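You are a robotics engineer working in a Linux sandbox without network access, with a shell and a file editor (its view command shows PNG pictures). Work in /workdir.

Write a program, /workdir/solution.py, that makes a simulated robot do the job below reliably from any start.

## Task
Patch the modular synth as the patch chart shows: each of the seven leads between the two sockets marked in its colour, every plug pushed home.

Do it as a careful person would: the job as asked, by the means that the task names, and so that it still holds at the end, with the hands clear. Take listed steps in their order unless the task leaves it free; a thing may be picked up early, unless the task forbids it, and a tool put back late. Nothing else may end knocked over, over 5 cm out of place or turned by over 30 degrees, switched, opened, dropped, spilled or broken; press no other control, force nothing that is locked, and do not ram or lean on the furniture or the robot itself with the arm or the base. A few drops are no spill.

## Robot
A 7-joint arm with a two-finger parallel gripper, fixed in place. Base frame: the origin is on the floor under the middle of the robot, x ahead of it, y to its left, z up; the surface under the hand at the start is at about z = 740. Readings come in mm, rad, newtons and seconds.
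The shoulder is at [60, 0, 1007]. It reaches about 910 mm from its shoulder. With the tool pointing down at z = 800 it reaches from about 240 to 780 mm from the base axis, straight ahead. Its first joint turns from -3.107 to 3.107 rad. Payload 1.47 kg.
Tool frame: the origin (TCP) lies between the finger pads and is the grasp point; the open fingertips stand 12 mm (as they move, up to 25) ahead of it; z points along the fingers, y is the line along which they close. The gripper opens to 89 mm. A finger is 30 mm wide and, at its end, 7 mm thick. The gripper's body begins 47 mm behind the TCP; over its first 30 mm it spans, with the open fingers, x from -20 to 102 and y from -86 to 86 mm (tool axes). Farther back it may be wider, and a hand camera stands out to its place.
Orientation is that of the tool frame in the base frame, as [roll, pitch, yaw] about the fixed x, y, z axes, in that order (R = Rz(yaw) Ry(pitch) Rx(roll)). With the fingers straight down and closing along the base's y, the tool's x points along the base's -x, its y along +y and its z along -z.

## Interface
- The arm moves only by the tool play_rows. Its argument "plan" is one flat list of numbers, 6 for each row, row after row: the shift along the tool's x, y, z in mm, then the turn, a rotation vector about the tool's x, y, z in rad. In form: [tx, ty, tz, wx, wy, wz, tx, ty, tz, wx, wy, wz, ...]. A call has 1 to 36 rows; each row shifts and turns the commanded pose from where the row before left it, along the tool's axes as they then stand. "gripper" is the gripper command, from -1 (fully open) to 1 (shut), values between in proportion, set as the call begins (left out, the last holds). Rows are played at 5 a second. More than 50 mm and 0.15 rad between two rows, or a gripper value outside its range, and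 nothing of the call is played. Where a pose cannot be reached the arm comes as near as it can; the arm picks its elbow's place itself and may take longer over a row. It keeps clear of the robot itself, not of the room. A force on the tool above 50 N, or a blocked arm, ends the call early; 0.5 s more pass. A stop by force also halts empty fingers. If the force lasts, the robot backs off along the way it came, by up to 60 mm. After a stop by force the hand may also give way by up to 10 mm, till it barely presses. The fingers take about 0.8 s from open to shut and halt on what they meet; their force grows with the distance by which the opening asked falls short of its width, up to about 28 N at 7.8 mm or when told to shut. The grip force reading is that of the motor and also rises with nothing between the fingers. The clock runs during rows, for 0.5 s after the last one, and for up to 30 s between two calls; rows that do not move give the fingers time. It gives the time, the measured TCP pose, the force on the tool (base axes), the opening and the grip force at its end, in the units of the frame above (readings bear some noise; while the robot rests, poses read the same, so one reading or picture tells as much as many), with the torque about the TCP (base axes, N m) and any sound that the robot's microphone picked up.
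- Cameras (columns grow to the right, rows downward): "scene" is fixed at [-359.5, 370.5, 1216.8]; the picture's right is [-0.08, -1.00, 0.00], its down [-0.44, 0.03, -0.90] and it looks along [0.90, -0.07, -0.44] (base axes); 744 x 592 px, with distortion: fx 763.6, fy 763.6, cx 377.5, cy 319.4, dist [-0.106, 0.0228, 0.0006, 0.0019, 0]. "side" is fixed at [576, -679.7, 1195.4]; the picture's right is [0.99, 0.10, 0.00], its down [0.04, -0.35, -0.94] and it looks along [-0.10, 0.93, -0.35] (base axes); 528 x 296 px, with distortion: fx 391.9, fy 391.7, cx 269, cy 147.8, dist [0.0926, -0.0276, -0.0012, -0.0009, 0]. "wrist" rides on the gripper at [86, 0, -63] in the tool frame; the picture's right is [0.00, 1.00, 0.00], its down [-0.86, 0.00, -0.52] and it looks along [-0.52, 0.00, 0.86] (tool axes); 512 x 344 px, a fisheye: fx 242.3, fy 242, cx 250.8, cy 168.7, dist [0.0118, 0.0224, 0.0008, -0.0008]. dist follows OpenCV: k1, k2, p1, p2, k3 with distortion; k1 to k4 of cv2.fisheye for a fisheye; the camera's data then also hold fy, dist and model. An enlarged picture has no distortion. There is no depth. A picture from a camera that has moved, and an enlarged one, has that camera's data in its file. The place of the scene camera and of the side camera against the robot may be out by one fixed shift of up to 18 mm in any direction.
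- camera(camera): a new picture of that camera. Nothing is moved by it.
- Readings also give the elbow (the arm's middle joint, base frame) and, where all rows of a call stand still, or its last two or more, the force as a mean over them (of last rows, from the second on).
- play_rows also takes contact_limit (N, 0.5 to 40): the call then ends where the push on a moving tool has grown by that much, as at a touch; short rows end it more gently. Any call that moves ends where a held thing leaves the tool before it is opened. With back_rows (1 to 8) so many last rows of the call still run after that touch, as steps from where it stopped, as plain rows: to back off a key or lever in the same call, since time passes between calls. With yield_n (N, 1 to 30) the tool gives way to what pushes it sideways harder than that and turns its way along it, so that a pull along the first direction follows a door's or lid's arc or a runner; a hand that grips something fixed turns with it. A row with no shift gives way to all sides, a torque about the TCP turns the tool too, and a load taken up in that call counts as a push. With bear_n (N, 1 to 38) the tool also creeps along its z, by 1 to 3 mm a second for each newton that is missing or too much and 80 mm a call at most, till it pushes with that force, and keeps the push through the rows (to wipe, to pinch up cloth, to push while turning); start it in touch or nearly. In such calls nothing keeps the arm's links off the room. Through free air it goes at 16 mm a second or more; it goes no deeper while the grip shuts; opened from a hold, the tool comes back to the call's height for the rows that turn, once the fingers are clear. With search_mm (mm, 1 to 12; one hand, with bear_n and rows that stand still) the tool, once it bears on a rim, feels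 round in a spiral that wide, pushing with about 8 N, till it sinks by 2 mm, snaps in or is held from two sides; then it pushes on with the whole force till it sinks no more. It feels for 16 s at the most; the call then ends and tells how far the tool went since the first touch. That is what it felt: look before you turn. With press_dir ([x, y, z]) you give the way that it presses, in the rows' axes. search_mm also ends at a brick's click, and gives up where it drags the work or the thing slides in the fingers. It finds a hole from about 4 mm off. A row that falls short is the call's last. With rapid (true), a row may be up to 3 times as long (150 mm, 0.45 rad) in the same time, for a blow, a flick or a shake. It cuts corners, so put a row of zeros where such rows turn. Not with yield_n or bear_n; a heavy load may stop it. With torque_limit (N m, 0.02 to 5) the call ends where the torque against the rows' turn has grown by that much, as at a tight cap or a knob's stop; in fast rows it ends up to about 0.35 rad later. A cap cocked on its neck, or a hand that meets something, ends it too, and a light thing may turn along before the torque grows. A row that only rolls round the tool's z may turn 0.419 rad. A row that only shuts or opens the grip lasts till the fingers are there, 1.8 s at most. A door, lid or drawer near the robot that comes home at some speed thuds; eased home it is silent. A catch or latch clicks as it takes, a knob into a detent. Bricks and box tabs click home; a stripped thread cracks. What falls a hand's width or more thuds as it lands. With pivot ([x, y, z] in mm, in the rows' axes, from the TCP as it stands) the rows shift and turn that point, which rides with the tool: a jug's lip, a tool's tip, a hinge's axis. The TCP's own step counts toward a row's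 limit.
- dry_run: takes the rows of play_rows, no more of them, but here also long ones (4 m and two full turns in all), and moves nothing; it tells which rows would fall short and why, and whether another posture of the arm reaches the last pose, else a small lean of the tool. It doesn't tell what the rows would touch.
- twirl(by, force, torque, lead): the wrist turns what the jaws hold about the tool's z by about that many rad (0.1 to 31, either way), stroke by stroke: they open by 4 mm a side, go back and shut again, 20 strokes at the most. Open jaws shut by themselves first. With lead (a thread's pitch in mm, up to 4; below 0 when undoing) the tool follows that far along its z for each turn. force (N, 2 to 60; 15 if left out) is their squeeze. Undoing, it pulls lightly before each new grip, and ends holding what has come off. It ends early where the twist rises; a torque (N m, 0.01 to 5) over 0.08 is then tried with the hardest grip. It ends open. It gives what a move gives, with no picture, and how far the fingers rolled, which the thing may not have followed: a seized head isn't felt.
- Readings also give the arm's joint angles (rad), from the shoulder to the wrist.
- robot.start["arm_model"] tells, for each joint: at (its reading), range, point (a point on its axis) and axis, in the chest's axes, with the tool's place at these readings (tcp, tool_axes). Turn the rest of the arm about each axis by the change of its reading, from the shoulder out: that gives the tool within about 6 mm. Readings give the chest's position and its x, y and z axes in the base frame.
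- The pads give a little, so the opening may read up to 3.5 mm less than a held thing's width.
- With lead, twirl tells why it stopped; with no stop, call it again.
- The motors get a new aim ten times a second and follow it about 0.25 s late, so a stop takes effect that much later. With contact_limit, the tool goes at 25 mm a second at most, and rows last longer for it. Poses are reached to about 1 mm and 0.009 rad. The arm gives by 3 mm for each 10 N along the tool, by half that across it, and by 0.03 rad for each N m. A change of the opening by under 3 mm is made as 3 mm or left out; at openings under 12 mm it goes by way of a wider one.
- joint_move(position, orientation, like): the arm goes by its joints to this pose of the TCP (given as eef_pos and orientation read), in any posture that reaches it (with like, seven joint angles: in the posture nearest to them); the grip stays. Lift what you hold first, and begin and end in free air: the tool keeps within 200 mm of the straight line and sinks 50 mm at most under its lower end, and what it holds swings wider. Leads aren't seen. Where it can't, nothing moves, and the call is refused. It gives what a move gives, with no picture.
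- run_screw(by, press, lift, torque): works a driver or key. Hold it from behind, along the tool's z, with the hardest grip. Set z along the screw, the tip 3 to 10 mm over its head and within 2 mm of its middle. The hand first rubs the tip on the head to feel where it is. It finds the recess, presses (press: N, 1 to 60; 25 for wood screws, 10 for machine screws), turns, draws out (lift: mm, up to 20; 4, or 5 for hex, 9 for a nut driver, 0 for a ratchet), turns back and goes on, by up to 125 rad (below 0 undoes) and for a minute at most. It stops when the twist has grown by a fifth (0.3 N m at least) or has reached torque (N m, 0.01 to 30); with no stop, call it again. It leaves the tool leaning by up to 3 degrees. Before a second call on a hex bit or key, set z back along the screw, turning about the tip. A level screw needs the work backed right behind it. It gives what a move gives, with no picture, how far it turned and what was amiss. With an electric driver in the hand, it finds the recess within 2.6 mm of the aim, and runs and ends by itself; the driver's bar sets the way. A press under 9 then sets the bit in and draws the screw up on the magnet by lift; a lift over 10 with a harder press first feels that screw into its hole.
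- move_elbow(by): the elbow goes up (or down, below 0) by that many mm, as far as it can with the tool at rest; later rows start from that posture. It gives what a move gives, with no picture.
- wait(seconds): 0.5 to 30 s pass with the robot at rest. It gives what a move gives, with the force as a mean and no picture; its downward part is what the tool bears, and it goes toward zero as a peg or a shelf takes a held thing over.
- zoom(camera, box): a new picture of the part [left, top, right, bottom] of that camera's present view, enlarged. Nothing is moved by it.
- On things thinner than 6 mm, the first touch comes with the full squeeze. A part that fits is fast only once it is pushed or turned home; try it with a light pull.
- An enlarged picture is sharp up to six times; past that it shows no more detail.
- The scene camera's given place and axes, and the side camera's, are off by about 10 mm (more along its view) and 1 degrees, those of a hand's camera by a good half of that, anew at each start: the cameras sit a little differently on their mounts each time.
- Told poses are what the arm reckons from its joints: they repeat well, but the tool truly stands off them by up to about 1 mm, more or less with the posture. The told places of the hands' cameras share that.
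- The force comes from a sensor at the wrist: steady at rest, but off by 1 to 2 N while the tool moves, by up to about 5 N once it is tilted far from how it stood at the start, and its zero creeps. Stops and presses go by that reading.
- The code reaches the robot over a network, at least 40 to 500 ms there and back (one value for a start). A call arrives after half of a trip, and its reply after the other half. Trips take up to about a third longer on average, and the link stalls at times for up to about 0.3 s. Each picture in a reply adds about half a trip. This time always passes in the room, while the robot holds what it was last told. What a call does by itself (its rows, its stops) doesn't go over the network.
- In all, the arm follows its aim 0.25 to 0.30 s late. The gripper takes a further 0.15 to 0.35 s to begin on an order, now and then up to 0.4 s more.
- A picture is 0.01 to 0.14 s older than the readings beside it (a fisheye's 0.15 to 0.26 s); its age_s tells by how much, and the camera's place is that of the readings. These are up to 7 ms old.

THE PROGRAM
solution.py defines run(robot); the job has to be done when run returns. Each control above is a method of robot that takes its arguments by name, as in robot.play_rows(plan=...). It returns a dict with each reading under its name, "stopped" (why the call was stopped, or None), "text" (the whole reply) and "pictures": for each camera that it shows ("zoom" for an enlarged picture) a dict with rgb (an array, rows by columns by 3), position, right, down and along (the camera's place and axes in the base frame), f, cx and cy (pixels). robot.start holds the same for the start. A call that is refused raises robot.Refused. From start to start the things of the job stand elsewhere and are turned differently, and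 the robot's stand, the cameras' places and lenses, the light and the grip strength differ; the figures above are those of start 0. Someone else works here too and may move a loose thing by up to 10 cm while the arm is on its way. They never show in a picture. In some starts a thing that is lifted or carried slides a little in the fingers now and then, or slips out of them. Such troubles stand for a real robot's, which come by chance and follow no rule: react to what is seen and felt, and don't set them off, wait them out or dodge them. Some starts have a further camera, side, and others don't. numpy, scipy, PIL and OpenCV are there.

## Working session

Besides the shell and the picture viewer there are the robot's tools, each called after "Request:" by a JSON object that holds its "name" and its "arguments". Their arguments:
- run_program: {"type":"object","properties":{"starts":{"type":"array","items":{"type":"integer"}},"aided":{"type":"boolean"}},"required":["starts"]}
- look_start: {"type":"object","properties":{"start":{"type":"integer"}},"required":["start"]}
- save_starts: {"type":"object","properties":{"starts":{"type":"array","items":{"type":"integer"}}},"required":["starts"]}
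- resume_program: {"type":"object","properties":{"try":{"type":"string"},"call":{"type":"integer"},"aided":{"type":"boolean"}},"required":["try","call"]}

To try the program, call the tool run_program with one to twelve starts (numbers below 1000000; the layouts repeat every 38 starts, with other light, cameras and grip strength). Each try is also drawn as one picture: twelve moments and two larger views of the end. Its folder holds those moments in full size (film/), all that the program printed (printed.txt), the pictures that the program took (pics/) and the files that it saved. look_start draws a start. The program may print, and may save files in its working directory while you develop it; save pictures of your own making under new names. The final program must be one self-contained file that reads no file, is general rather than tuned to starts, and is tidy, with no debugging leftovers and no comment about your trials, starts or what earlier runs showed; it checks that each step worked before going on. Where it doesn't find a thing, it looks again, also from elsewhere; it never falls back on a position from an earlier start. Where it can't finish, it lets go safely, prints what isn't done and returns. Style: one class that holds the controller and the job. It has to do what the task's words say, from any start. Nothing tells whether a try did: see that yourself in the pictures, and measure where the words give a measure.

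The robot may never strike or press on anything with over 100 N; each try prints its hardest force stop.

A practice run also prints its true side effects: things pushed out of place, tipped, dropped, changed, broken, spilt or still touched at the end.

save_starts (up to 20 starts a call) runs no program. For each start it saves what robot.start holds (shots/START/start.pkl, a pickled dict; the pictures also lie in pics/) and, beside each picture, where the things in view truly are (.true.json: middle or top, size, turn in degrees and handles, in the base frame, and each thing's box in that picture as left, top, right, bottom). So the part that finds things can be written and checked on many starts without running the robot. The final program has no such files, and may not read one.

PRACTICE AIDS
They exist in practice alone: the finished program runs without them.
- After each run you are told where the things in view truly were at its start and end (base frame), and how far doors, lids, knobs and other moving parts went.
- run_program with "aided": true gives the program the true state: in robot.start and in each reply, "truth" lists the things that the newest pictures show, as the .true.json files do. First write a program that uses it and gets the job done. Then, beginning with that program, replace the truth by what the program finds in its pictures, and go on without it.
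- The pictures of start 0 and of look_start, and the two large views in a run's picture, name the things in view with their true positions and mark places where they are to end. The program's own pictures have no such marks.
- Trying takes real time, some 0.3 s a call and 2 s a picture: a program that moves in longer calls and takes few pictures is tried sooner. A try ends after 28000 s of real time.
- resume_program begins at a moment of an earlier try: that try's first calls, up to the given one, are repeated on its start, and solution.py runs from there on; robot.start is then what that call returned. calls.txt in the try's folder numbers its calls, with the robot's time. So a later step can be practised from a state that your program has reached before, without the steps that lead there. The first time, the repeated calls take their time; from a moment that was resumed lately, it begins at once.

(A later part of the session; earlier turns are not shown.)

```bash
cd /workdir && cat src/62_find.py src/64_take.py
```

```text
    # ------------------------------------------------------------ finding loose plugs

    def anchor(self, colour):
        """The back of the lead's plug that is in a socket already, or None."""
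        for socket in self.patch[colour]:
            if socket in self.room.plugs:
                return self.room.synth.out(socket_place(socket) + UP * PLUG_BACK)
        return None

    def is_free(self, colour):
        return self.anchor(colour) is None

    def likely_place(self, colour):
        """Where a plug that was not found is likeliest to be."""
        if self.is_free(colour):
            cells = np.argwhere(self.litter.maps[colour])[:, ::-1]
            return np.r_[self.litter.LOW + self.litter.CELL * np.median(cells, 0), TABLE] if len(cells) else self.room.synth.p
        return self.anchor(colour) - 100 * self.room.synth.R[:, 1] - 60 * UP

    def is_loose(self, colour, plug):
        """Whether a loose plug of this lead could be there."""
        u, v, _ = self.room.synth.into(plug.middle)
        anchor = self.anchor(colour)
        if anchor is not None and not 45 < np.linalg.norm(plug.middle - anchor) < 380:
            return False
        return abs(u) < 480 and abs(v) < 330 and self.room.distance(plug.middle[None], plug.middle)[0] > -2

    def survey(self, places=((-290, -10), (0, -150), (290, -10)), distance=400):
        """Look over the table and note where each lead's plugs seem to be."""
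        seen = {colour: [] for colour in COLOURS}
        for u, v in places:
            try:
                view = self.look_at(self.room.synth.out([u, v, -PANEL_HEIGHT]), distance, 0.72 * distance, opening=GAP)
            except Failed:
                continue
            for colour in COLOURS:
                for level in (TABLE, TABLE + PANEL_HEIGHT):
                    for score, plug in guess_plugs([view], colour, [level + BARREL_RADIUS], [0.0], 6):
                        hidden = self.room.hides(view.frame.p, plug.middle)
                        on_top = self.room.distance(plug.middle[None] - UP * 20, plug.middle)[0] < 10
                        if score > 0.4 and self.is_loose(colour, plug) and not hidden and (level == TABLE or on_top):
                            seen[colour].append((score - 0.2 * (level > TABLE), plug.middle))
        for colour, spots in seen.items():
            self.hints[colour] = []
            for _, place in sorted(spots, key=lambda spot: -spot[0]):
                if all(np.linalg.norm(place - other) > 70 for other in self.hints[colour]):
                    self.hints[colour].append(place)

    def plugs_near(self, colour, target):
        """The lead's loose plugs around a place, each with the two views that show it."""
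        views = [self.look_at(target, 290, 150, opening=GAP)]
        for _ in range(2):
            views.append(self.look_at(target, 270, 140, views, GAP))
            found = []
            for pair in ([views[-1], earlier] for earlier in views[:-1]):
                for score, plug in guess_plugs(pair, colour, TABLE + np.arange(5.5, 90, 7),
                                               np.radians([-75, -50, -25, 0, 25]), 6):
                    if score > 0.45 and self.is_loose(colour, plug):
                        plug, share = fit_plug(pair, colour, plug)
                        if plug.bottom < TABLE + 3:
                            plug, share = fit_plug(pair, colour, plug, resting_on(TABLE, 0.4, plug, 0.1), (1.5, 0.9))
                        if share > 0.6 and score + share > 1.35:
                            found.append((plug, pair))
            if found:
                return found
        return []

    def locate(self, colour):
        """Look for the lead's loose plugs where they were last, then all over the table."""
        for places in (None, ((0, -120), (-290, -10), (290, -10)), ((-170, 30), (170, 30), (-250, -170), (250, -170))):
            if places:
                self.survey(places)
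            for target in self.hints[colour][:3]:
                try:
                    found = self.plugs_near(colour, target)
                except Failed:
                    continue
                if found:
                    self.hints[colour] = [found[0][0].middle]
                    return found
        return []

    # ------------------------------------------------------------ taking a plug

    def awkwardness(self, poses, opening, near=None):
        """The strain of the easiest posture at each pose; infinite where there is no room."""
        cost = np.full(len(poses), np.inf)
        free = np.flatnonzero(self.room.clearance(poses, opening, near=near) > 1) if poses else []
        if len(free):
            postures, strain = self.chain.postures([poses[k] for k in free])
            cost[free] = np.where(self.spare(postures, opening, near) > 1, strain, np.inf)
        return cost

    def best_grips(self, found):
        """The plugs found, with the grips on them for which there is room, best first."""
        options = []
        for plug, views in found:
            grips = grips_on(plug)
            poses = [grip.on(plug) for _, grip in grips]
            strains = np.maximum(self.awkwardness(poses, GAP, plug.behind(60)),
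                                 self.awkwardness([grip.before(plug) for _, grip in grips], GAP, plug.behind(60)))
            for (cost, grip), pose, strain in zip(grips, poses, strains):
                if strain < 3:
                    cost += strain + 2 * underfoot(views, pose) + 0.3 * (not plug.on_table)
                    options.append((cost + self.doubt * self.random.random(), plug, grip))
        return [option[1:] for option in sorted(options, key=lambda option: option[0])]

    def nudge(self, goal, tolerance):
        """Correct the tool's pose until it is within a tolerance of a goal close by."""
        for _ in range(3):
            self.follow(glide(self.tool, goal), 2)
            if self.reply["stopped"]:
                raise Failed(self.reply["stopped"])
            if np.linalg.norm(self.tool.out(CORNER) - goal.out(CORNER)) < tolerance:
                return

    def feel(self, way, length, limit=3.0, step=1.0):
        """Go straight on in small steps; returns whether something was touched."""
        count = int(np.ceil(length / step))
        return bool(self.play([np.r_[way @ self.tool.R * length / count, 0, 0, 0]] * count, contact_limit=limit))

    def shift(self, by, **options):
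        return self.follow(glide(self.tool, self.tool.shifted(by)), **options)

    def close_on(self, colour, plug, grip):
        """Close the fingers on a plug, given in the tool frame."""
        self.play([np.zeros(6)] * 2, opening=0)
        self.held, self.grip = Plug(plug.p * [1, 0, 1], unit(plug.a * [1, 0, 1])), grip
        if not 8.5 < self.opening < 12:
            raise Failed(f"the fingers did not close on the {colour} plug's barrel")

    def draw_near(self, options):
        """Go to before the first of some plugs and grips that there is a way to, and return these."""
        for plug, grip in options[:8]:
            with suppress(NoWay):
                self.travel(grip.before(plug), GAP, near=plug.behind(60))
                return plug, grip
        raise NoWay("there is no way to the plug")

    def grasp(self, colour, plug, grip):
        """Take a last look at a plug, feel for what it lies on, and close the fingers on it."""
        self.play([np.zeros(6)])
        view = self.picture(plug.middle, 42)
        seen, share = fit_plug([view], colour, plug, near_to(plug, view.frame.p, 1.0, 0.04), (5.0, 2.5, 1.2))
        if share < 0.45 or np.linalg.norm(seen.middle - plug.middle) > 7:
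            raise Failed(f"the {colour} plug is not where it was")
        plug = seen if seen.on_table == plug.on_table else Plug(seen.p * [1, 1, 0] + plug.p * UP, plug.a)
        pose, down = grip.on(plug), -UP if plug.on_table else grip.down(plug)
        self.nudge(pose.shifted(-16 * down), 1.5)
        self.shift(pose.p - 6 * down - self.tool.p)
        touched = self.feel(down, 9 if plug.on_table else 6, step=1.2)
        if (pose.p - self.tool.p) @ down > 3.2:
            raise Failed(f"the fingers met something beside the {colour} plug")
        if touched:
            self.shift(-0.7 * down)
        self.close_on(colour, plug.into(pose), grip)

    def release(self):
        """Open the fingers and draw them back."""
        self.play([np.zeros(6)] * 3, opening=GAP)
        self.held = None
        self.follow(glide(self.tool, self.tool.shifted(UP * 16))
                    + glide(self.tool.shifted(UP * 16), self.tool.shifted(UP * 40 - 30 * self.tool.R[:, 2])))

    def holding_at(self, place, R):
        return Frame(place - R @ self.held.middle, R)

    def lift(self):
        self.shift(UP * 30 - 25 * self.tool.R[:, 2])

    def hoist(self):
        """Lift the whole lead by the held plug, and take it around the synth to its front."""
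        synth, edge, R = self.room.synth, self.room.edge, leaning(stance(self.tool.R)[2], 0)
        above = self.tool.out(self.held.middle) * [1, 1, 0]
        above = above + edge.R[:, 1] * max(0, 90 - edge.into(above)[1])
        above = above * np.clip(np.linalg.norm(above), 290, 620) / np.linalg.norm(above) + UP * (TABLE + HANGING)
        self.travel(self.holding_at(above, R), near=self.tool.p)
        u, v, w = synth.into(above)
        if v > -90 and abs(u) > 150:
            with suppress(NoWay):
                self.travel(self.holding_at(synth.out([np.sign(u) * max(abs(u), 250), -130, w]), R))

    def lay_out(self, landing, goal, R):
        """Let the other plug of a free lead come down at a landing, and draw the held one on toward a goal."""
        self.hoist()
        for share, height in ((0, HANGING), (0.1, HANGING - 110), (0.4, 170)):
            place = (landing + share * (goal - landing)) * [1, 1, 0] + UP * (TABLE + height)
            with suppress(NoWay):
                self.travel(self.holding_at(place, R), tethered=share > 0)

    def handy_spot(self, colour):
        """A way for the held plug to lie, not far off, in which it can be taken for plugging."""
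        synth, anchor, now = self.room.synth, self.anchor(colour), self.held.out_of(self.tool)
        u, v, angle = (ticks.ravel() for ticks in np.meshgrid(
            np.arange(-340, 341, 20), np.arange(-240, 81, 20), np.radians(np.arange(0, 360, 20))))
        p, a = synth.out(np.column_stack([u, v, 0 * u + BARREL_RADIUS - PANEL_HEIGHT])), way_of(angle, 0 * u)

        def around(alongs, acrosses):
            along, across = (ticks.reshape(-1, 1, 1) for ticks in np.meshgrid(alongs, acrosses))
            return p - along * a + across * np.cross(UP, a)

        radii = np.hypot(p[:, 0], p[:, 1])
        costs = (12 * self.litter.at(around(np.arange(-10, 45, 6), np.arange(-21, 22, 6)), colour).mean(0)
                 + np.maximum(0, 45 - self.room.on_table(around([-10, 40], [0])).min(0)) / 8
                 + np.abs(radii - np.clip(radii, 330, 640)) / 30
                 + np.linalg.norm((p - now.p)[:, :2], axis=1) / 200 + self.doubt * self.random.random(len(p)))
        if anchor is None:
            costs += 1 - a @ now.a + np.maximum(0, 10 - self.room.on_table(around([90, 150], [-40, 40])).min(0)) / 15
        else:
            cord = p - PLUG_BACK * a - anchor
            length = np.linalg.norm(cord, axis=1)
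            costs += np.abs(length - TETHER + 20) / 40 + 9 * (length > TETHER) + 1 - (unit(cord) * a).sum(1)
        best = np.argsort(costs)[:200]
        spots = [Plug(p[k], a[k]) for k in best]
        costs = costs[best] + sum(np.minimum(6, self.awkwardness([grip.on(spot) for spot in spots], GAP + 12))
                                  for grip in (PLUGGING[0], replace(self.grip, roll=0.0)))
        return spots[costs.argmin()]

    def lay_down(self, colour):
        """Set the held plug down on a handy spot."""
        spot = self.handy_spot(colour)
        pose = replace(self.grip, roll=0.0).on(spot)
        if self.is_free(colour):
            self.travel(pose.shifted(UP * 45), near=self.tool.p, tethered=True)
        else:
            self.shift(UP * max(0, TABLE + 125 - self.tool.p[2]))
            self.travel(pose.shifted(UP * 90), tethered=True)
            self.travel(pose.shifted(UP * 25), tethered=True)
        self.hints[colour] = [spot.middle]
        self.follow(glide(self.tool, pose.shifted(UP * 6)))
        self.feel(-UP, 9, step=1.5)

    def tug(self, colour, target):
        """Take a lead by its cord, near a plug that the fingers cannot get at, and draw it out before the synth."""
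        synth, anchor, views = self.room.synth, self.anchor(colour), []
        for _ in range(3):
            views.append(self.look_at(target, 300, 170, views, GAP))
        options = []
        for point, way in zip(*cord_points(views, colour)):
            tips = point * [1, 1, 0] + UP * max(point[2] - 8, TABLE + 1)
            for camera, roll in product(bearing_of(way) + np.array([0, np.pi]), (0, -0.25, 0.25)):
                R = turn(heading(camera) * roll) @ leaning(camera, 0)
                pose = Frame(tips - R[:, 2] * CORNER[2], R)
                cost = np.linalg.norm(point - target) / 60 + 2 * abs(roll) + self.doubt * self.random.random()
                if anchor is None or np.linalg.norm(point - anchor) > 70:
                    options.append((cost, point, pose.shifted(UP * max(0, TABLE + 1 - lowest_corner(pose)))))
        costs = [cost for cost, _, _ in options] + self.awkwardness([pose for _, _, pose in options], GAP + 8, target)
        if not np.isfinite(costs).any():
            raise Failed(f"the {colour} lead cannot be reached")
        _, point, pose = options[costs.argmin()]
        self.travel(pose.shifted(-70 * pose.R[:, 2]), GAP, near=point)
        self.nudge(pose.shifted(-12 * pose.R[:, 2]), 2.0)
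        self.feel(pose.R[:, 2], 13, step=1.5)
        self.play([np.zeros(6)] * 2, opening=0)
        local = synth.into(point)
        if anchor is None:
            goal = [np.clip(local[0], -200, 200), -170]
            self.travel(self.tool.shifted(UP * 240), near=point)
            self.travel(self.tool.shifted(synth.out([*goal, 0]) - synth.out([*local[:2], 0])), tethered=True)
        else:
            root = synth.into(anchor)[:2]
            span = np.clip(np.linalg.norm(local[:2] - root), 150, 200)
            goal = root + span * unit(unit(local[:2] - root) + [0, -2.0])
            self.shift(UP * max(15, 45 - local[2]), contact_limit=4)
            self.shift(synth.out([*goal, 0]) - synth.out([*local[:2], 0]), contact_limit=4)
        if synth.into(self.tool.p)[1] < CASE_V[0] - 55:
            self.shift(UP * (TABLE + 18 - lowest_corner(self.tool)), contact_limit=4)
        self.hints[colour] = [self.tool.p * [1, 1, 0] + UP * TABLE]
        self.release()

    def take(self, colour):
        """Get a plug of this lead into the grip for plugging."""
        for _ in range(4):
            found = self.locate(colour)
            options = self.best_grips(found)
            if not options:
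                self.tug(colour, found[0][0].back if found else self.likely_place(colour))
                continue
            self.grasp(colour, *self.draw_near(options))
            if self.grip.for_plugging:
                return
            self.lift()
            self.lay_down(colour)
            self.release()
        raise Failed(f"the {colour} plug could not be taken")

    def check_held(self, spreads):
        """See how the held plug sits in the fingers now; returns whether it was seen."""
        guess = self.held.out_of(self.tool)
        plug, plain = fit_rims(self.picture(guess.behind(8), 22), guess, spreads)
        if plain > 0.5:
            self.held = plug.into(self.tool)
        return plain > 0.5
```

```bash
cd /workdir && cat src/66_plug.py src/68_main.py; cat dev/e6.py dev/rec.py dev/mk.py
```

```text
    # ------------------------------------------------------------ plugging in

    def presenting(self, tip, camera):
        """The pose in which the held plug stands upright with its tip at a place."""
        R = leaning(camera, self.grip.angle)
        R = turn(np.cross(R @ self.held.a, -UP)) @ R
        return Frame(tip - R @ self.held.tip, R)

    def pushing(self, shoulder):
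        """The pose, as the hand stands, with the fingers' lower edges just behind the barrel of a standing plug."""
        return Frame(shoulder + UP * (BARREL_LENGTH + 4) - self.tool.R @ LEDGE, self.tool.R)

    def approach_to(self, socket):
        """The hand's heading that leaves most room, and is easiest, for plugging into a socket; and the posture."""
        place = self.room.synth.out(socket_place(socket))
        sides = np.radians(np.arange(-50, 51, 10))
        cameras = bearing_of(self.room.synth.R[:, 1]) + sides
        poses = [self.presenting(place - UP * (DETENT - 4), camera) for camera in cameras]
        postures, cost = self.chain.postures(poses)
        cost += 0.5 * np.abs(sides) + np.maximum(0, 3 - self.spare(postures, NARROW))
        if cost.min() > 9:
            raise NoWay("there is no room for the hand at the socket")
        return cameras[cost.argmin()], postures[cost.argmin()]

    def bring(self, colour):
        """Take the held plug to above its socket; returns the socket and the hand's heading there.

        A lead's first plug goes where its cord then bends by itself toward the other socket.
        """
        synth, anchor = self.room.synth, self.anchor(colour)
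        way = 1 if self.litter.bends_left(colour, self.held.out_of(self.tool)) else -1
        socket = min(set(self.patch[colour]) - set(self.room.plugs), key=lambda end: (way * end[1], -end[0]))
        self.lift()
        self.check_held((2.0, 1.0, 0.12))
        camera, posture = self.approach_to(socket)
        place, level = synth.out(socket_place(socket)), leaning(camera, self.grip.angle - np.pi / 2)
        if anchor is None:
            landing = synth.out([socket_place(socket)[0] + 120 * way, -190, -PANEL_HEIGHT])
            landing += self.room.edge.R[:, 1] * max(0, 35 - self.room.edge.into(landing)[1])
            self.lay_out(landing, place, level)
            self.hints[colour] = [(3 * landing + place) / 4]
        else:
            self.shift(UP * max(0, TABLE + 130 - self.tool.p[2]) + 30 * unit(anchor - self.tool.p))
        before = synth.out([socket_place(socket)[0], 0, 0])
        with suppress(NoWay):
            self.travel(self.holding_at(before - 110 * synth.R[:, 1] + UP * 85, level), tethered=True)
        for back in (60, 35, 0):
            with suppress(NoWay):
                self.travel(self.presenting(place - back * heading(camera) + UP * (75 - 0.5 * back), camera),
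                            tethered=True, like=posture)
                self.nudge(self.presenting(place + UP * 22, camera), 3.0)
                return socket, camera
        raise NoWay("there is no way to the socket")

    def find_socket(self, socket):
        """Where a socket is, as seen between the fingers or else by the bare sockets around it."""
        synth, bare = self.room.synth, set(SOCKETS) - set(self.room.plugs)
        place = synth.out(socket_place(socket))
        for radius, sockets in ((30, [socket]), (120, [other for other in bare if abs(other[1] - socket[1]) <= 3])):
            view = self.picture(place, radius)
            found = find_sockets(view, synth, 4, sockets, 3.5)
            if found:
                rays = view.rays(np.array(list(found.values())))
                seen = view.frame.p + rays * (place[2] - view.frame.p[2]) / rays[:, 2:]
                return place + np.median(seen - synth.out([socket_place(other) for other in found]), 0)
        raise Failed("no socket is seen")

    def depth_in(self, place):
        return place[2] - self.tool.out(self.held.tip)[2]

    def set_in(self, colour, socket, camera):
        """Set the held plug into a socket down to the detent, pecking where the hole is likeliest."""
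        self.check_held((1.5, 0.7, 0.08))
        self.nudge(self.presenting(self.room.synth.out(socket_place(socket)) + UP * 11, camera), 2.0)
        place = self.find_socket(socket)
        self.check_held((1.0, 0.7, 0.08))
        along, across = np.meshgrid(np.arange(-5, 5.1, 0.25), np.arange(-3, 3.1, 0.25))
        holes = place + along[..., None] * heading(camera) + across[..., None] * heading(camera + np.pi / 2)
        prior = (1 + (along / 1.3) ** 2 + (across / 1.0) ** 2) ** -2
        belief = prior.copy()
        for _ in range(10):
            best = np.unravel_index(cv2.GaussianBlur(belief, (0, 0), 2.5).argmax(), belief.shape)
            self.nudge(self.presenting(holes[best] + UP * 2.5, camera), 0.4)
            self.feel(-UP, 8)
            self.feel(-UP, DETENT + 6 - self.depth_in(place), 10)
            self.check_held((0.7, 0.7, 0.05))
            if self.depth_in(place) > DETENT - 3:
                return place
            sight = unit(self.held.tip - self.eye.p)
            slide = np.clip(self.depth_in(place) - RIM_DEPTH, -4, 4) / (self.tool.R @ sight)[2]
            self.held = Plug(self.held.p + slide * sight, self.held.a)
            missed = np.linalg.norm((holes - self.tool.out(self.held.tip))[..., :2], axis=-1)
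            belief *= 1 - 0.9 * np.exp(-missed ** 4)
            self.shift(UP * 5)
        raise Failed(f"the {colour} plug did not find its socket")

    def push_home(self, place, depth):
        """Take a standing plug behind its barrel and push until it is down; returns whether it is."""
        self.held = None
        self.play([np.zeros(6)] * 3, opening=NARROW)
        self.nudge(self.pushing(place + UP * (PIN_LENGTH - depth)), 0.8)
        self.play([np.zeros(6)] * 2, opening=0)
        if not 4.5 < self.opening < 9:
            raise Failed("the plug did not stay in its socket")
        rock = np.r_[unit(self.tool.R[:, 2] * [1, 1, 0]) @ self.tool.R, 0, 0, 0]
        for force, rocks in ((14, 0), (22, 0), (30, 0), (38, 0), (38, 1)):
            rows = np.outer([1, 1, -1, -1, -1, -1, 1, 1] if rocks else [0] * 6, 1.3 * rock)
            self.play(rows, bear_n=force, yield_n=6, press_dir=(-UP @ self.tool.R).tolist())
            home = self.tool.out(LEDGE)[2] < place[2] + BARREL_LENGTH + 2
            if home:
                break
        home = home and 5 < self.opening < 8.5
        self.shift(UP * 0.2 * max(0, self.force[2]))
        self.play([np.zeros(6)] * 3, opening=NARROW)
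        return home

    def withdraw(self):
        """Draw the open fingers back from the synth and tip them down, so that no cord stays on the hand."""
        back = -unit(self.tool.R[:, 2] * [1, 1, 0])
        self.shift(UP * 12 + 40 * back)
        for length, lean in ((65, 0.7), (45, 0.5)):
            with suppress(NoWay):
                return self.travel(Frame(self.tool.p + length * back + UP * 30, leaning(bearing_of(-back), lean)),
                                   tethered=True)

    def plug_in(self, colour):
        """Put the next plug of a lead into its socket."""
        self.take(colour)
        socket, camera = self.bring(colour)
        place = self.set_in(colour, socket, camera)
        depth = np.clip(self.depth_in(place), DETENT, PIN_LENGTH)
        home = self.push_home(place, depth) or self.push_home(place, DETENT)
        self.room.plugs += (socket,)
        if home:
            self.seated.add(socket)
        self.withdraw()

    # ------------------------------------------------------------ the whole job

    def prepare(self):
        self.find_synth()
        self.patch = self.read_patch()
        self.calibrate()
        front = self.look_at(self.room.synth.out([0, -170, -PANEL_HEIGHT]), 400, 290)
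        self.room.edge = find_edge(front, self.room.synth)
        self.survey()

    def let_go(self, colour):
        """After a step has failed: put down what is held, and lift the open hand clear."""
        if self.held and self.opening > 8:
            with suppress(Failed):
                self.lay_down(colour)
        self.held = None
        self.hints[colour].insert(0, self.tool.out(CORNER) * [1, 1, 0] + UP * TABLE)
        self.release()

    def patch_lead(self, colour, failures):
        """Plug in what is loose of a lead, until so many steps have failed."""
        self.doubt = 0.0
        while failures and not set(self.patch[colour]) <= set(self.room.plugs):
            try:
                self.plug_in(colour)
                self.doubt = 0.0
            except Failed as trouble:
                print(f"{colour} lead: {trouble}")
                self.let_go(colour)
                self.doubt += 0.5
                failures -= 1
def run(robot):
    j=Patcher(Rec(robot)); J[0]=j; J.append(robot.start)
    SNAP.update('grasp withdraw tug let_go'.split())
    try:
        j.prepare(); checkpoint('prepared')
        for colour in lead_order(j.patch):
            j.patch_lead(colour,3); print(colour,[int(s in j.seated) for s in j.patch[colour]],round(j.robot.t),end='; '); checkpoint(colour)
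            if not set(j.patch[colour])<=set(j.room.plugs): break
    except Exception as e: print(repr(e)); log(traceback.format_exc())
import pickle, time, sys, os, traceback
np.set_printoptions(precision=2, suppress=True, linewidth=200)
LOG=open('log.txt','a',buffering=1)
def log(*a): print(*a,file=LOG)
class Rec:
    """dev proxy: logs calls"""
    def __init__(s, robot, n=0):
        s._r=robot; s.start=robot.start; s.Refused=robot.Refused; s.n=n; s.t0=time.time(); s.truth=robot.start.get('truth'); s.t=robot.start.get('t',0); s.maxf=0
    def __getattr__(s, name):
        f=getattr(s._r,name)
        def call(**k):
            s.n+=1
            try: r=f(**k)
            except s.Refused as e: log(f'   [{s.n}] {name} REFUSED',str(e)[:30],np.round(k.get('like',0),1)); s.n-=1; raise
            if r.get('truth') is not None and r.get('pictures'): s.truth=r['truth']
            o={a:(np.round(b,2).tolist() if isinstance(b,(list,float)) else b) for a,b in k.items() if a not in('plan','like','orientation','position','press_dir')}
            if 'eef_pos' in r:
                s.t=r['t']
                log(f"   [{s.n} t={r['t']}] {name} {len(k.get('plan',[]))//6} {o or ''} p={r['eef_pos']} F={r['wrist_force']} w={r['gripper_width']} q={np.round(r['joint angles'],1).tolist()}", r.get('heard',''), (r['stopped'] or '')[:70], r.get('fell short',''))
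            else:
                log(f"   [{s.n}] {name} {o}")
                if name=='zoom' and k['camera']=='wrist' and J[0] is not None and DISC:
                    j=J[0]; v=View.of(r['pictures']['zoom']); R=v.frame.R@j.eye.R.T; p=v.frame.p-R@j.eye.p
                    log('   disc base',p-j.tool.p,'cam',v.frame.p-j.tool.out(j.eye.p),'rot(mrad)',1000*turn_between(j.tool.R,R),'z',j.tool.R[:,2],'x',j.tool.R[:,0])
            return r
        return call
def fmt(x):
    if isinstance(x,Plug): return f'Plug({x.p},{x.a})'
    if isinstance(x,Grip): return f'Grip({np.degrees(x.angle):.0f},{x.side},{x.along:.0f},{np.degrees(x.roll):.0f})'
    if isinstance(x,View): return 'V'
    if isinstance(x,Frame): return f'F({x.p})'
    if isinstance(x,(list,tuple)): return '['+','.join(fmt(y) for y in x[:4])+']'
    if isinstance(x,dict): return str(list(x))
    if isinstance(x,(float,np.floating)): return f'{x:.2f}'
    return str(x)
J=[None]; DISC=False
def checkpoint(tag):
    j=J[0]; d={k:v for k,v in j.__dict__.items() if k not in('robot','reply','random')}
    d['sightings']=[(replace(v,rgb=v.rgb[:,:,:0],likes=None),f) for v,f in d['sightings']]
    d['litter']={c:np.packbits(m) for c,m in j.litter.maps.items()}
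    def plain(x):
        if hasattr(x,'__dataclass_fields__'): return ('@',type(x).__name__,{k:plain(v) for k,v in x.__dict__.items()})
        if isinstance(x,dict): return {k:plain(v) for k,v in x.items()}
        if isinstance(x,(list,tuple)): return type(x)(plain(y) for y in x)
        return x
    os.makedirs('ck',exist_ok=True); pickle.dump(plain(d),open(f'ck_{j.robot.n}.pkl','wb')); log(f'CK {j.robot.n} {tag}')
def restore(robot,tr,n):
    def back(x):
        if isinstance(x,tuple) and len(x)==3 and isinstance(x[0],str) and x[0]=='@': return globals()[x[1]](**{k:back(v) for k,v in x[2].items()})
        if isinstance(x,dict): return {k:back(v) for k,v in x.items()}
        if isinstance(x,(list,tuple)): return type(x)(back(y) for y in x)
        return x
    j=Patcher.__new__(Patcher); j.__dict__=back(pickle.load(open(f'/workdir/runs/{tr}/ck_{n}.pkl','rb')))
    L=Litter()
    for c,m in j.litter.items(): L.maps[c]=np.unpackbits(m)[:L.maps[c].size].reshape(L.maps[c].shape).astype(bool)
    j.litter=L; j.robot=Rec(robot,n); j.reply=robot.start
    j.__dict__.setdefault('bias',np.zeros(3)); j.random=np.random.default_rng(1); j.__dict__.setdefault('doubt',0.0)
    J[0]=j; return j
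SNAP=set()
def snap(tag,cams=('scene',)):
    j=J[0]
    for cam in cams:
        try:
            v=View.of(J[1]['pictures'][cam]); c=v.project(j.room.synth.out([0,-50,40])); s=v.focal[0]*270/np.linalg.norm(j.room.synth.p-v.frame.p)
            H,W=v.rgb.shape[:2]
            r=j.robot.zoom(camera=cam,box=[int(max(0,c[0]-s)),int(max(0,c[1]-.8*s)),int(min(W,c[0]+s)),int(min(H,c[1]+.8*s))])
            cv2.imwrite(f'd_{j.robot.n:04d}_{tag}.jpg',r['pictures']['zoom']['rgb'][...,::-1])
        except Exception as e: log('snap failed',e)
def trace(owner,names):
    for name in names:
        def wrap(f,name=name):
            def g(*a,**k):
                args=a[1:] if owner is Patcher else a
                if owner is Patcher: log(f'> {name}',*map(fmt,args))
                try: r=f(*a,**k)
                except Failed as e: log(f'! {name} Failed: {e}'); raise
                j=J[0]
                if r is not None or name in('check_held',): log(f'< {name}',fmt(r),*(['held',fmt(j.held)] if name in('check_held',) else []))
                if name in SNAP: snap(name)
                return r
            return g
        if owner is Patcher: setattr(Patcher,name,wrap(getattr(Patcher,name)))
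        else: globals()[name]=wrap(globals()[name])
trace(Patcher,'find_synth read_patch calibrate survey locate plugs_near grasp release hoist lay_down close_on handy_spot lay_out tug let_go draw_near take check_held bring find_socket withdraw set_in push_home plug_in approach_to sight_synth'.split())
trace(None,['fit_plug','fit_rims'])
def near(tag,point,r=70):
    j=J[0]; v=View.of(J[1]['pictures']['scene']); c=v.project(point); s=max(45,v.focal[0]*r/np.linalg.norm(point-v.frame.p))
    H,W=v.rgb.shape[:2]
    a=j.robot.zoom(camera='scene',box=[int(max(0,c[0]-s)),int(max(0,c[1]-.8*s)),int(min(W,c[0]+s)),int(min(H,c[1]+.8*s))])['pictures']['zoom']['rgb']
    cv2.imwrite(f'n_{j.robot.n:04d}_{tag}.jpg',a[...,::-1])
def here(robot,tr,ck,n,start):
    j=restore(robot,tr,ck); j.robot.n=n; J.append(pickle.load(open(f'/workdir/shots/{start}/start.pkl','rb')))
    j.note(j.robot.wait(seconds=0.5)); return j
import sys,glob
src=''.join(open(f).read() for f in sorted(glob.glob('/workdir/src/*.py')))
for n in sys.argv[1:]: src+='\n\n'+open(f'/workdir/dev/{n}.py').read()
compile(src,'solution.py','exec'); open('/workdir/solution.py','w').write(src); print(len(src.splitlines()),'lines')
```

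```bash
cd /workdir && cat src/20_synth.py src/25_chart.py
```

```text
# ---------------------------------------------------------------- finding the synth

def shade(view):
    """+1 where the picture is light grey, -1 where it is black, 0 where it is coloured."""
    rgb = cv2.GaussianBlur(view.rgb.astype(np.float32), (0, 0), 0.8) + 4
    light = rgb.mean(-1)
    level = np.percentile(light, 90)
    pale = np.clip((rgb.min(-1) / rgb.max(-1) - 0.5) / 0.2, 0, 1)
    return (np.clip((light / level - 0.45) / 0.3, 0, 1) * pale
            - np.clip((0.5 - light / level) / 0.2, 0, 1)).astype(np.float32)


def stripes(u, v, v_range):
    """The modules' pattern of light (+1) and black (-1), 0 off the panel."""
    column = np.floor(u / PITCH + 5)
    inside = (column >= 0) & (column < 10) & (v > v_range[0]) & (v < v_range[1])
    return np.where(np.isin(column, LIGHT_COLUMNS), 0.8, -1.2) * inside


def stripe_scores(view, cell, xs, ys, yaws):
    """How well the panel's stripes fit the view, by yaw and place in the plane of the panel."""
    values, valid = view.sample(plane_grid(upright(0, 0, TABLE + PANEL_HEIGHT, 0), xs, ys), shade(view))
    seen = values * valid
    seen -= cv2.GaussianBlur(seen, (0, 0), 50 / cell)
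    dx, dy = np.meshgrid(*[np.arange(-int(205 / cell), int(205 / cell) + 1) * cell] * 2)
    scores = []
    for c, s in zip(np.cos(yaws), np.sin(yaws)):
        pattern = stripes(c * dx + s * dy, c * dy - s * dx, PANEL_V).astype(np.float32)
        scores.append(cv2.filter2D(seen, -1, pattern / np.abs(pattern).sum(), borderType=cv2.BORDER_CONSTANT))
    return np.array(scores)


def synth_candidates(views, count=3):
    """Likely frames of the synth within reach and facing the robot, best first."""
    cell, yaws = 5.0, np.radians(np.arange(-180, 180, 3))
    xs, ys = np.arange(-300, 1000, cell), np.arange(-1000, 1000, cell)
    total = 0
    for view in views:
        scores = stripe_scores(view, cell, xs, ys, yaws)
        total = total + 0.3 * scores + ndimage.maximum_filter(scores, (3, 7, 7))
    x, y = np.meshgrid(xs, ys)
    facing = np.cos(yaws)[:, None, None] * y - np.sin(yaws)[:, None, None] * x
    total[(facing < 200) | (np.hypot(x, y) > 820)] = -9
    found = []
    for _ in range(count):
        k, row, column = np.unravel_index(total.argmax(), total.shape)
        found.append(upright(xs[column], ys[row], TABLE + PANEL_HEIGHT, yaws[k]))
        total[:, np.hypot(x - xs[column], y - ys[row]) < 80] = -9
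    return found


def synth_near(view, guess, reach):
    """The frame within reach of a guess at which the stripes fit this view best, and the fit."""
    cell = 2.0
    yaws = np.arctan2(guess.R[1, 0], guess.R[0, 0]) + np.radians(np.arange(-6, 6.1, 0.75)) * reach / 30
    span = np.arange(-210 - reach, 211 + reach, cell)
    scores = stripe_scores(view, cell, guess.p[0] + span, guess.p[1] + span, yaws)
    scores[:, np.hypot(*np.meshgrid(span, span)) > reach] = -9
    k, row, column = np.unravel_index(scores.argmax(), scores.shape)
    return upright(guess.p[0] + span[column], guess.p[1] + span[row], guess.p[2], yaws[k]), scores.max()


def socket_middle(view, grey, place, radius):
    """The middle of the bare socket near a place, about which it looks the same after half a turn."""
    cell = 0.25
    span = np.arange(-21, 22) * cell
    window = np.hypot(*np.meshgrid(span, span)) < radius
    for _ in range(6):
        patch, valid = view.sample(plane_grid(place, span, span), grey)
        patch = cv2.GaussianBlur(patch, (0, 0), 1.2)
        dv, du = np.gradient(patch + patch[::-1, ::-1], cell)
        odd = (patch - patch[::-1, ::-1])[window]
        step = np.linalg.lstsq(np.column_stack([du[window], dv[window]]), -odd, rcond=None)[0]
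        place = Frame(place.out(np.r_[np.clip(step, -0.4, 0.4), 0]), place.R)
    if valid.all() and odd.std() < 0.45 * patch[window].std() and np.abs(step).max() < 0.05:
        return place.p
    return None


def find_sockets(view, synth, reach, sockets=SOCKETS, radius=5.2):
    """Pixels of the bare sockets that are seen, all shifted alike by up to reach from where expected."""
    cell, slack = 0.5, 1.0 + 0.12 * reach
    span = np.arange(-reach - 6, reach + 6.01, cell)
    r = np.hypot(*np.meshgrid(*[np.arange(-8, 9) * cell] * 2))
    hole, nut = r < 1.6, (r > 2.4) & (r < 3.6)
    kernel = (nut / nut.sum() - hole / hole.sum()).astype(np.float32)
    grey = np.sqrt(view.rgb.astype(np.float32).mean(-1))
    responses = {}
    for socket in sockets:
        patch, valid = view.sample(plane_grid(Frame(synth.out(socket_place(socket)), synth.R), span, span), grey)
        responses[socket] = np.clip(cv2.filter2D(patch, -1, kernel), 0, None) * valid
    u, v = np.meshgrid(span, span)
    votes = sum(cv2.GaussianBlur(np.minimum(response, 2), (0, 0), 0.6 * slack / cell)
                for response in responses.values())
    best = (votes * (np.hypot(u, v) <= reach)).argmax()
    nearby = np.hypot(u - u.flat[best], v - v.flat[best]) <= slack
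    found = {}
    for socket, response in responses.items():
        k = (response * nearby).argmax()
        if response.flat[k] * nearby.flat[k] > 0.7:
            guess = Frame(synth.out(socket_place(socket) + [u.flat[k], v.flat[k], 0]), synth.R)
            middle = socket_middle(view, grey, guess, radius)
            if middle is not None:
                found[socket] = view.project(middle)
    return found


def find_edge(view, synth):
    """A frame on the table's front edge, with its y axis pointing inward."""
    rgb = view.rgb.astype(np.float32)
    warmth, vs = np.clip(rgb[..., 0] - rgb[..., 2], 0, None), np.arange(-400, -129, 3.0)
    step = np.repeat([-1.0, 1.0], 10)
    found = []
    for yaw in bearing_of(synth.R[:, 0]) + np.radians(np.arange(-16, 16.1, 1)):
        frame = upright(*synth.p[:2], TABLE, yaw)
        values, valid = view.sample(plane_grid(frame, np.arange(-220, 221, 10.0), vs), warmth)
        rise = ndimage.correlate1d(values, step, axis=0) * ndimage.minimum_filter1d(valid, len(step), axis=0)
        found.append((rise.mean(1).max(), frame.shifted(frame.R[:, 1] * vs[rise.mean(1).argmax()])))
    return max(found, key=lambda pair: pair[0])[1]


def mounted(view, mount):
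    """The view with its camera's told place corrected by the error of its mount."""
    told = view.frame
    return replace(view, frame=Frame(told.out(mount[:3]), told.R @ turn(mount[3:])))


def unmounted(view, mount):
    R = view.frame.R @ turn(-mount[3:])
    return replace(view, frame=Frame(view.frame.p - R @ mount[:3], R))


def fit_synth(sightings, synth):
    """Synth frame, error of the camera's mount and misfit (mm) from (view, socket pixels) pairs."""
    start = np.r_[synth.p[:2], TABLE + PANEL_HEIGHT, bearing_of(synth.R[:, 0])]
    synth_spread = np.array([30, 30, 1.0, 0.1])
    mount_spread = np.array([5, 5, 5, 0.008, 0.008, 0.008])
    posture_spread = np.array([0.4, 0.4, 0.4, 0.001, 0.001, 0.001])
    data = [(view, np.array([socket_place(s) for s in found]), np.array(list(found.values())))
            for view, found in sightings]

    def misfits(x):
        frame = upright(*(start + x[:4] * synth_spread))
        parts = []
        for k, (view, places, pixels) in enumerate(data):
            seen = mounted(view, x[4:10] * mount_spread + x[10 + 6 * k:16 + 6 * k] * posture_spread)
            points = frame.out(places)
            scale = seen.frame.into(points)[:, 2:] / seen.focal
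            parts.append(((seen.project(points) - pixels) * scale).ravel())
        return np.concatenate(parts)

    x = optimize.least_squares(lambda x: np.r_[softened(misfits(x) / 0.08), x],
                               np.zeros(10 + 6 * len(data)), max_nfev=60).x
    return upright(*(start + x[:4] * synth_spread)), x[4:10] * mount_spread, np.median(np.abs(misfits(x)))


# ---------------------------------------------------------------- reading the chart

def chart_frame(synth, u, v, yaw, height=CHART_HEIGHT, lean=CHART_LEAN):
    right = turn(UP * yaw) @ synth.R[:, 0]
    return Frame(synth.out([u, v, height - PANEL_HEIGHT]),
                 axes(np.cross(right, UP) * np.cos(lean) + UP * np.sin(lean), right))


def find_chart(view, synth):
    """The frame of the chart behind the synth, and how well its drawing fits (up to 1)."""
    grey = cv2.GaussianBlur(np.log(view.rgb.astype(np.float32).mean(-1) + 20), (0, 0), 1.2)
    cell = 4.0
    us, vs, wide = np.arange(-184, 185, cell), np.arange(-48, 97, cell), np.arange(-520, 521, cell)
    drawing = np.minimum(stripes(*np.meshgrid(us, vs), PANEL_V), 0).astype(np.float32)
    best = -1, None
    for yaw in np.radians(np.arange(-36, 37, 4)):
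        for v in np.arange(150, 360, 12):
            frame = chart_frame(synth, 0, v, yaw)
            strip = view.sample(plane_grid(frame, wide * CHART_SCALE, vs * CHART_SCALE), grey)[0]
            fits = cv2.matchTemplate(strip, drawing, cv2.TM_CCOEFF_NORMED)[0]
            along = (wide[fits.argmax()] - us[0]) * CHART_SCALE
            if fits.max() > best[0]:
                best = fits.max(), (along * np.cos(yaw), v + along * np.sin(yaw), yaw, CHART_HEIGHT, CHART_LEAN)

    def misfit(x):
        frame = chart_frame(synth, *(best[1] + x * [8, 8, 0.04, 5, 0.03]))
        seen = view.sample(plane_grid(frame, us * CHART_SCALE, vs * CHART_SCALE), grey)[0]
        return 0.002 * (x[3:] ** 2).sum() - np.corrcoef(seen.ravel(), drawing.ravel())[0, 1]

    fit = optimize.minimize(misfit, np.zeros(5), method="Nelder-Mead",
                            options={"initial_simplex": np.vstack([np.zeros(5), np.eye(5)]), "xatol": 0.03})
    return chart_frame(synth, *(best[1] + fit.x * [8, 8, 0.04, 5, 0.03])), -fit.fun


def patch_colour(view, frame, place, half):
    span = np.linspace(-half, half, 7)
    values, valid = view.sample(plane_grid(Frame(frame.out(place), frame.R), span, span))
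    return np.median(values.reshape(-1, 3), 0) if valid.all() else np.full(3, np.nan)


def light_grey(view, frame, scale=1.0):
    """The colour of the light modules, on the synth or on its drawing."""
    places = [socket_place((0, column)) + [side, 0, 0] for column in LIGHT_COLUMNS for side in (-12, 12)]
    return np.nanmedian([patch_colour(view, frame, place * scale, 2) for place in places], 0)


def read_chart(view, chart):
    """The sockets marked in each colour."""
    grey = light_grey(view, chart, CHART_SCALE)
    marked = {}
    for socket in SOCKETS:
        colour = patch_colour(view, chart, socket_place(socket) * CHART_SCALE, 2) / grey
        if colour.max() > 0.5:
            name = max(COLOURS, key=lambda name: unit(COLOURS[name]) @ unit(colour))
            marked.setdefault(name, []).append(socket)
    return marked
```

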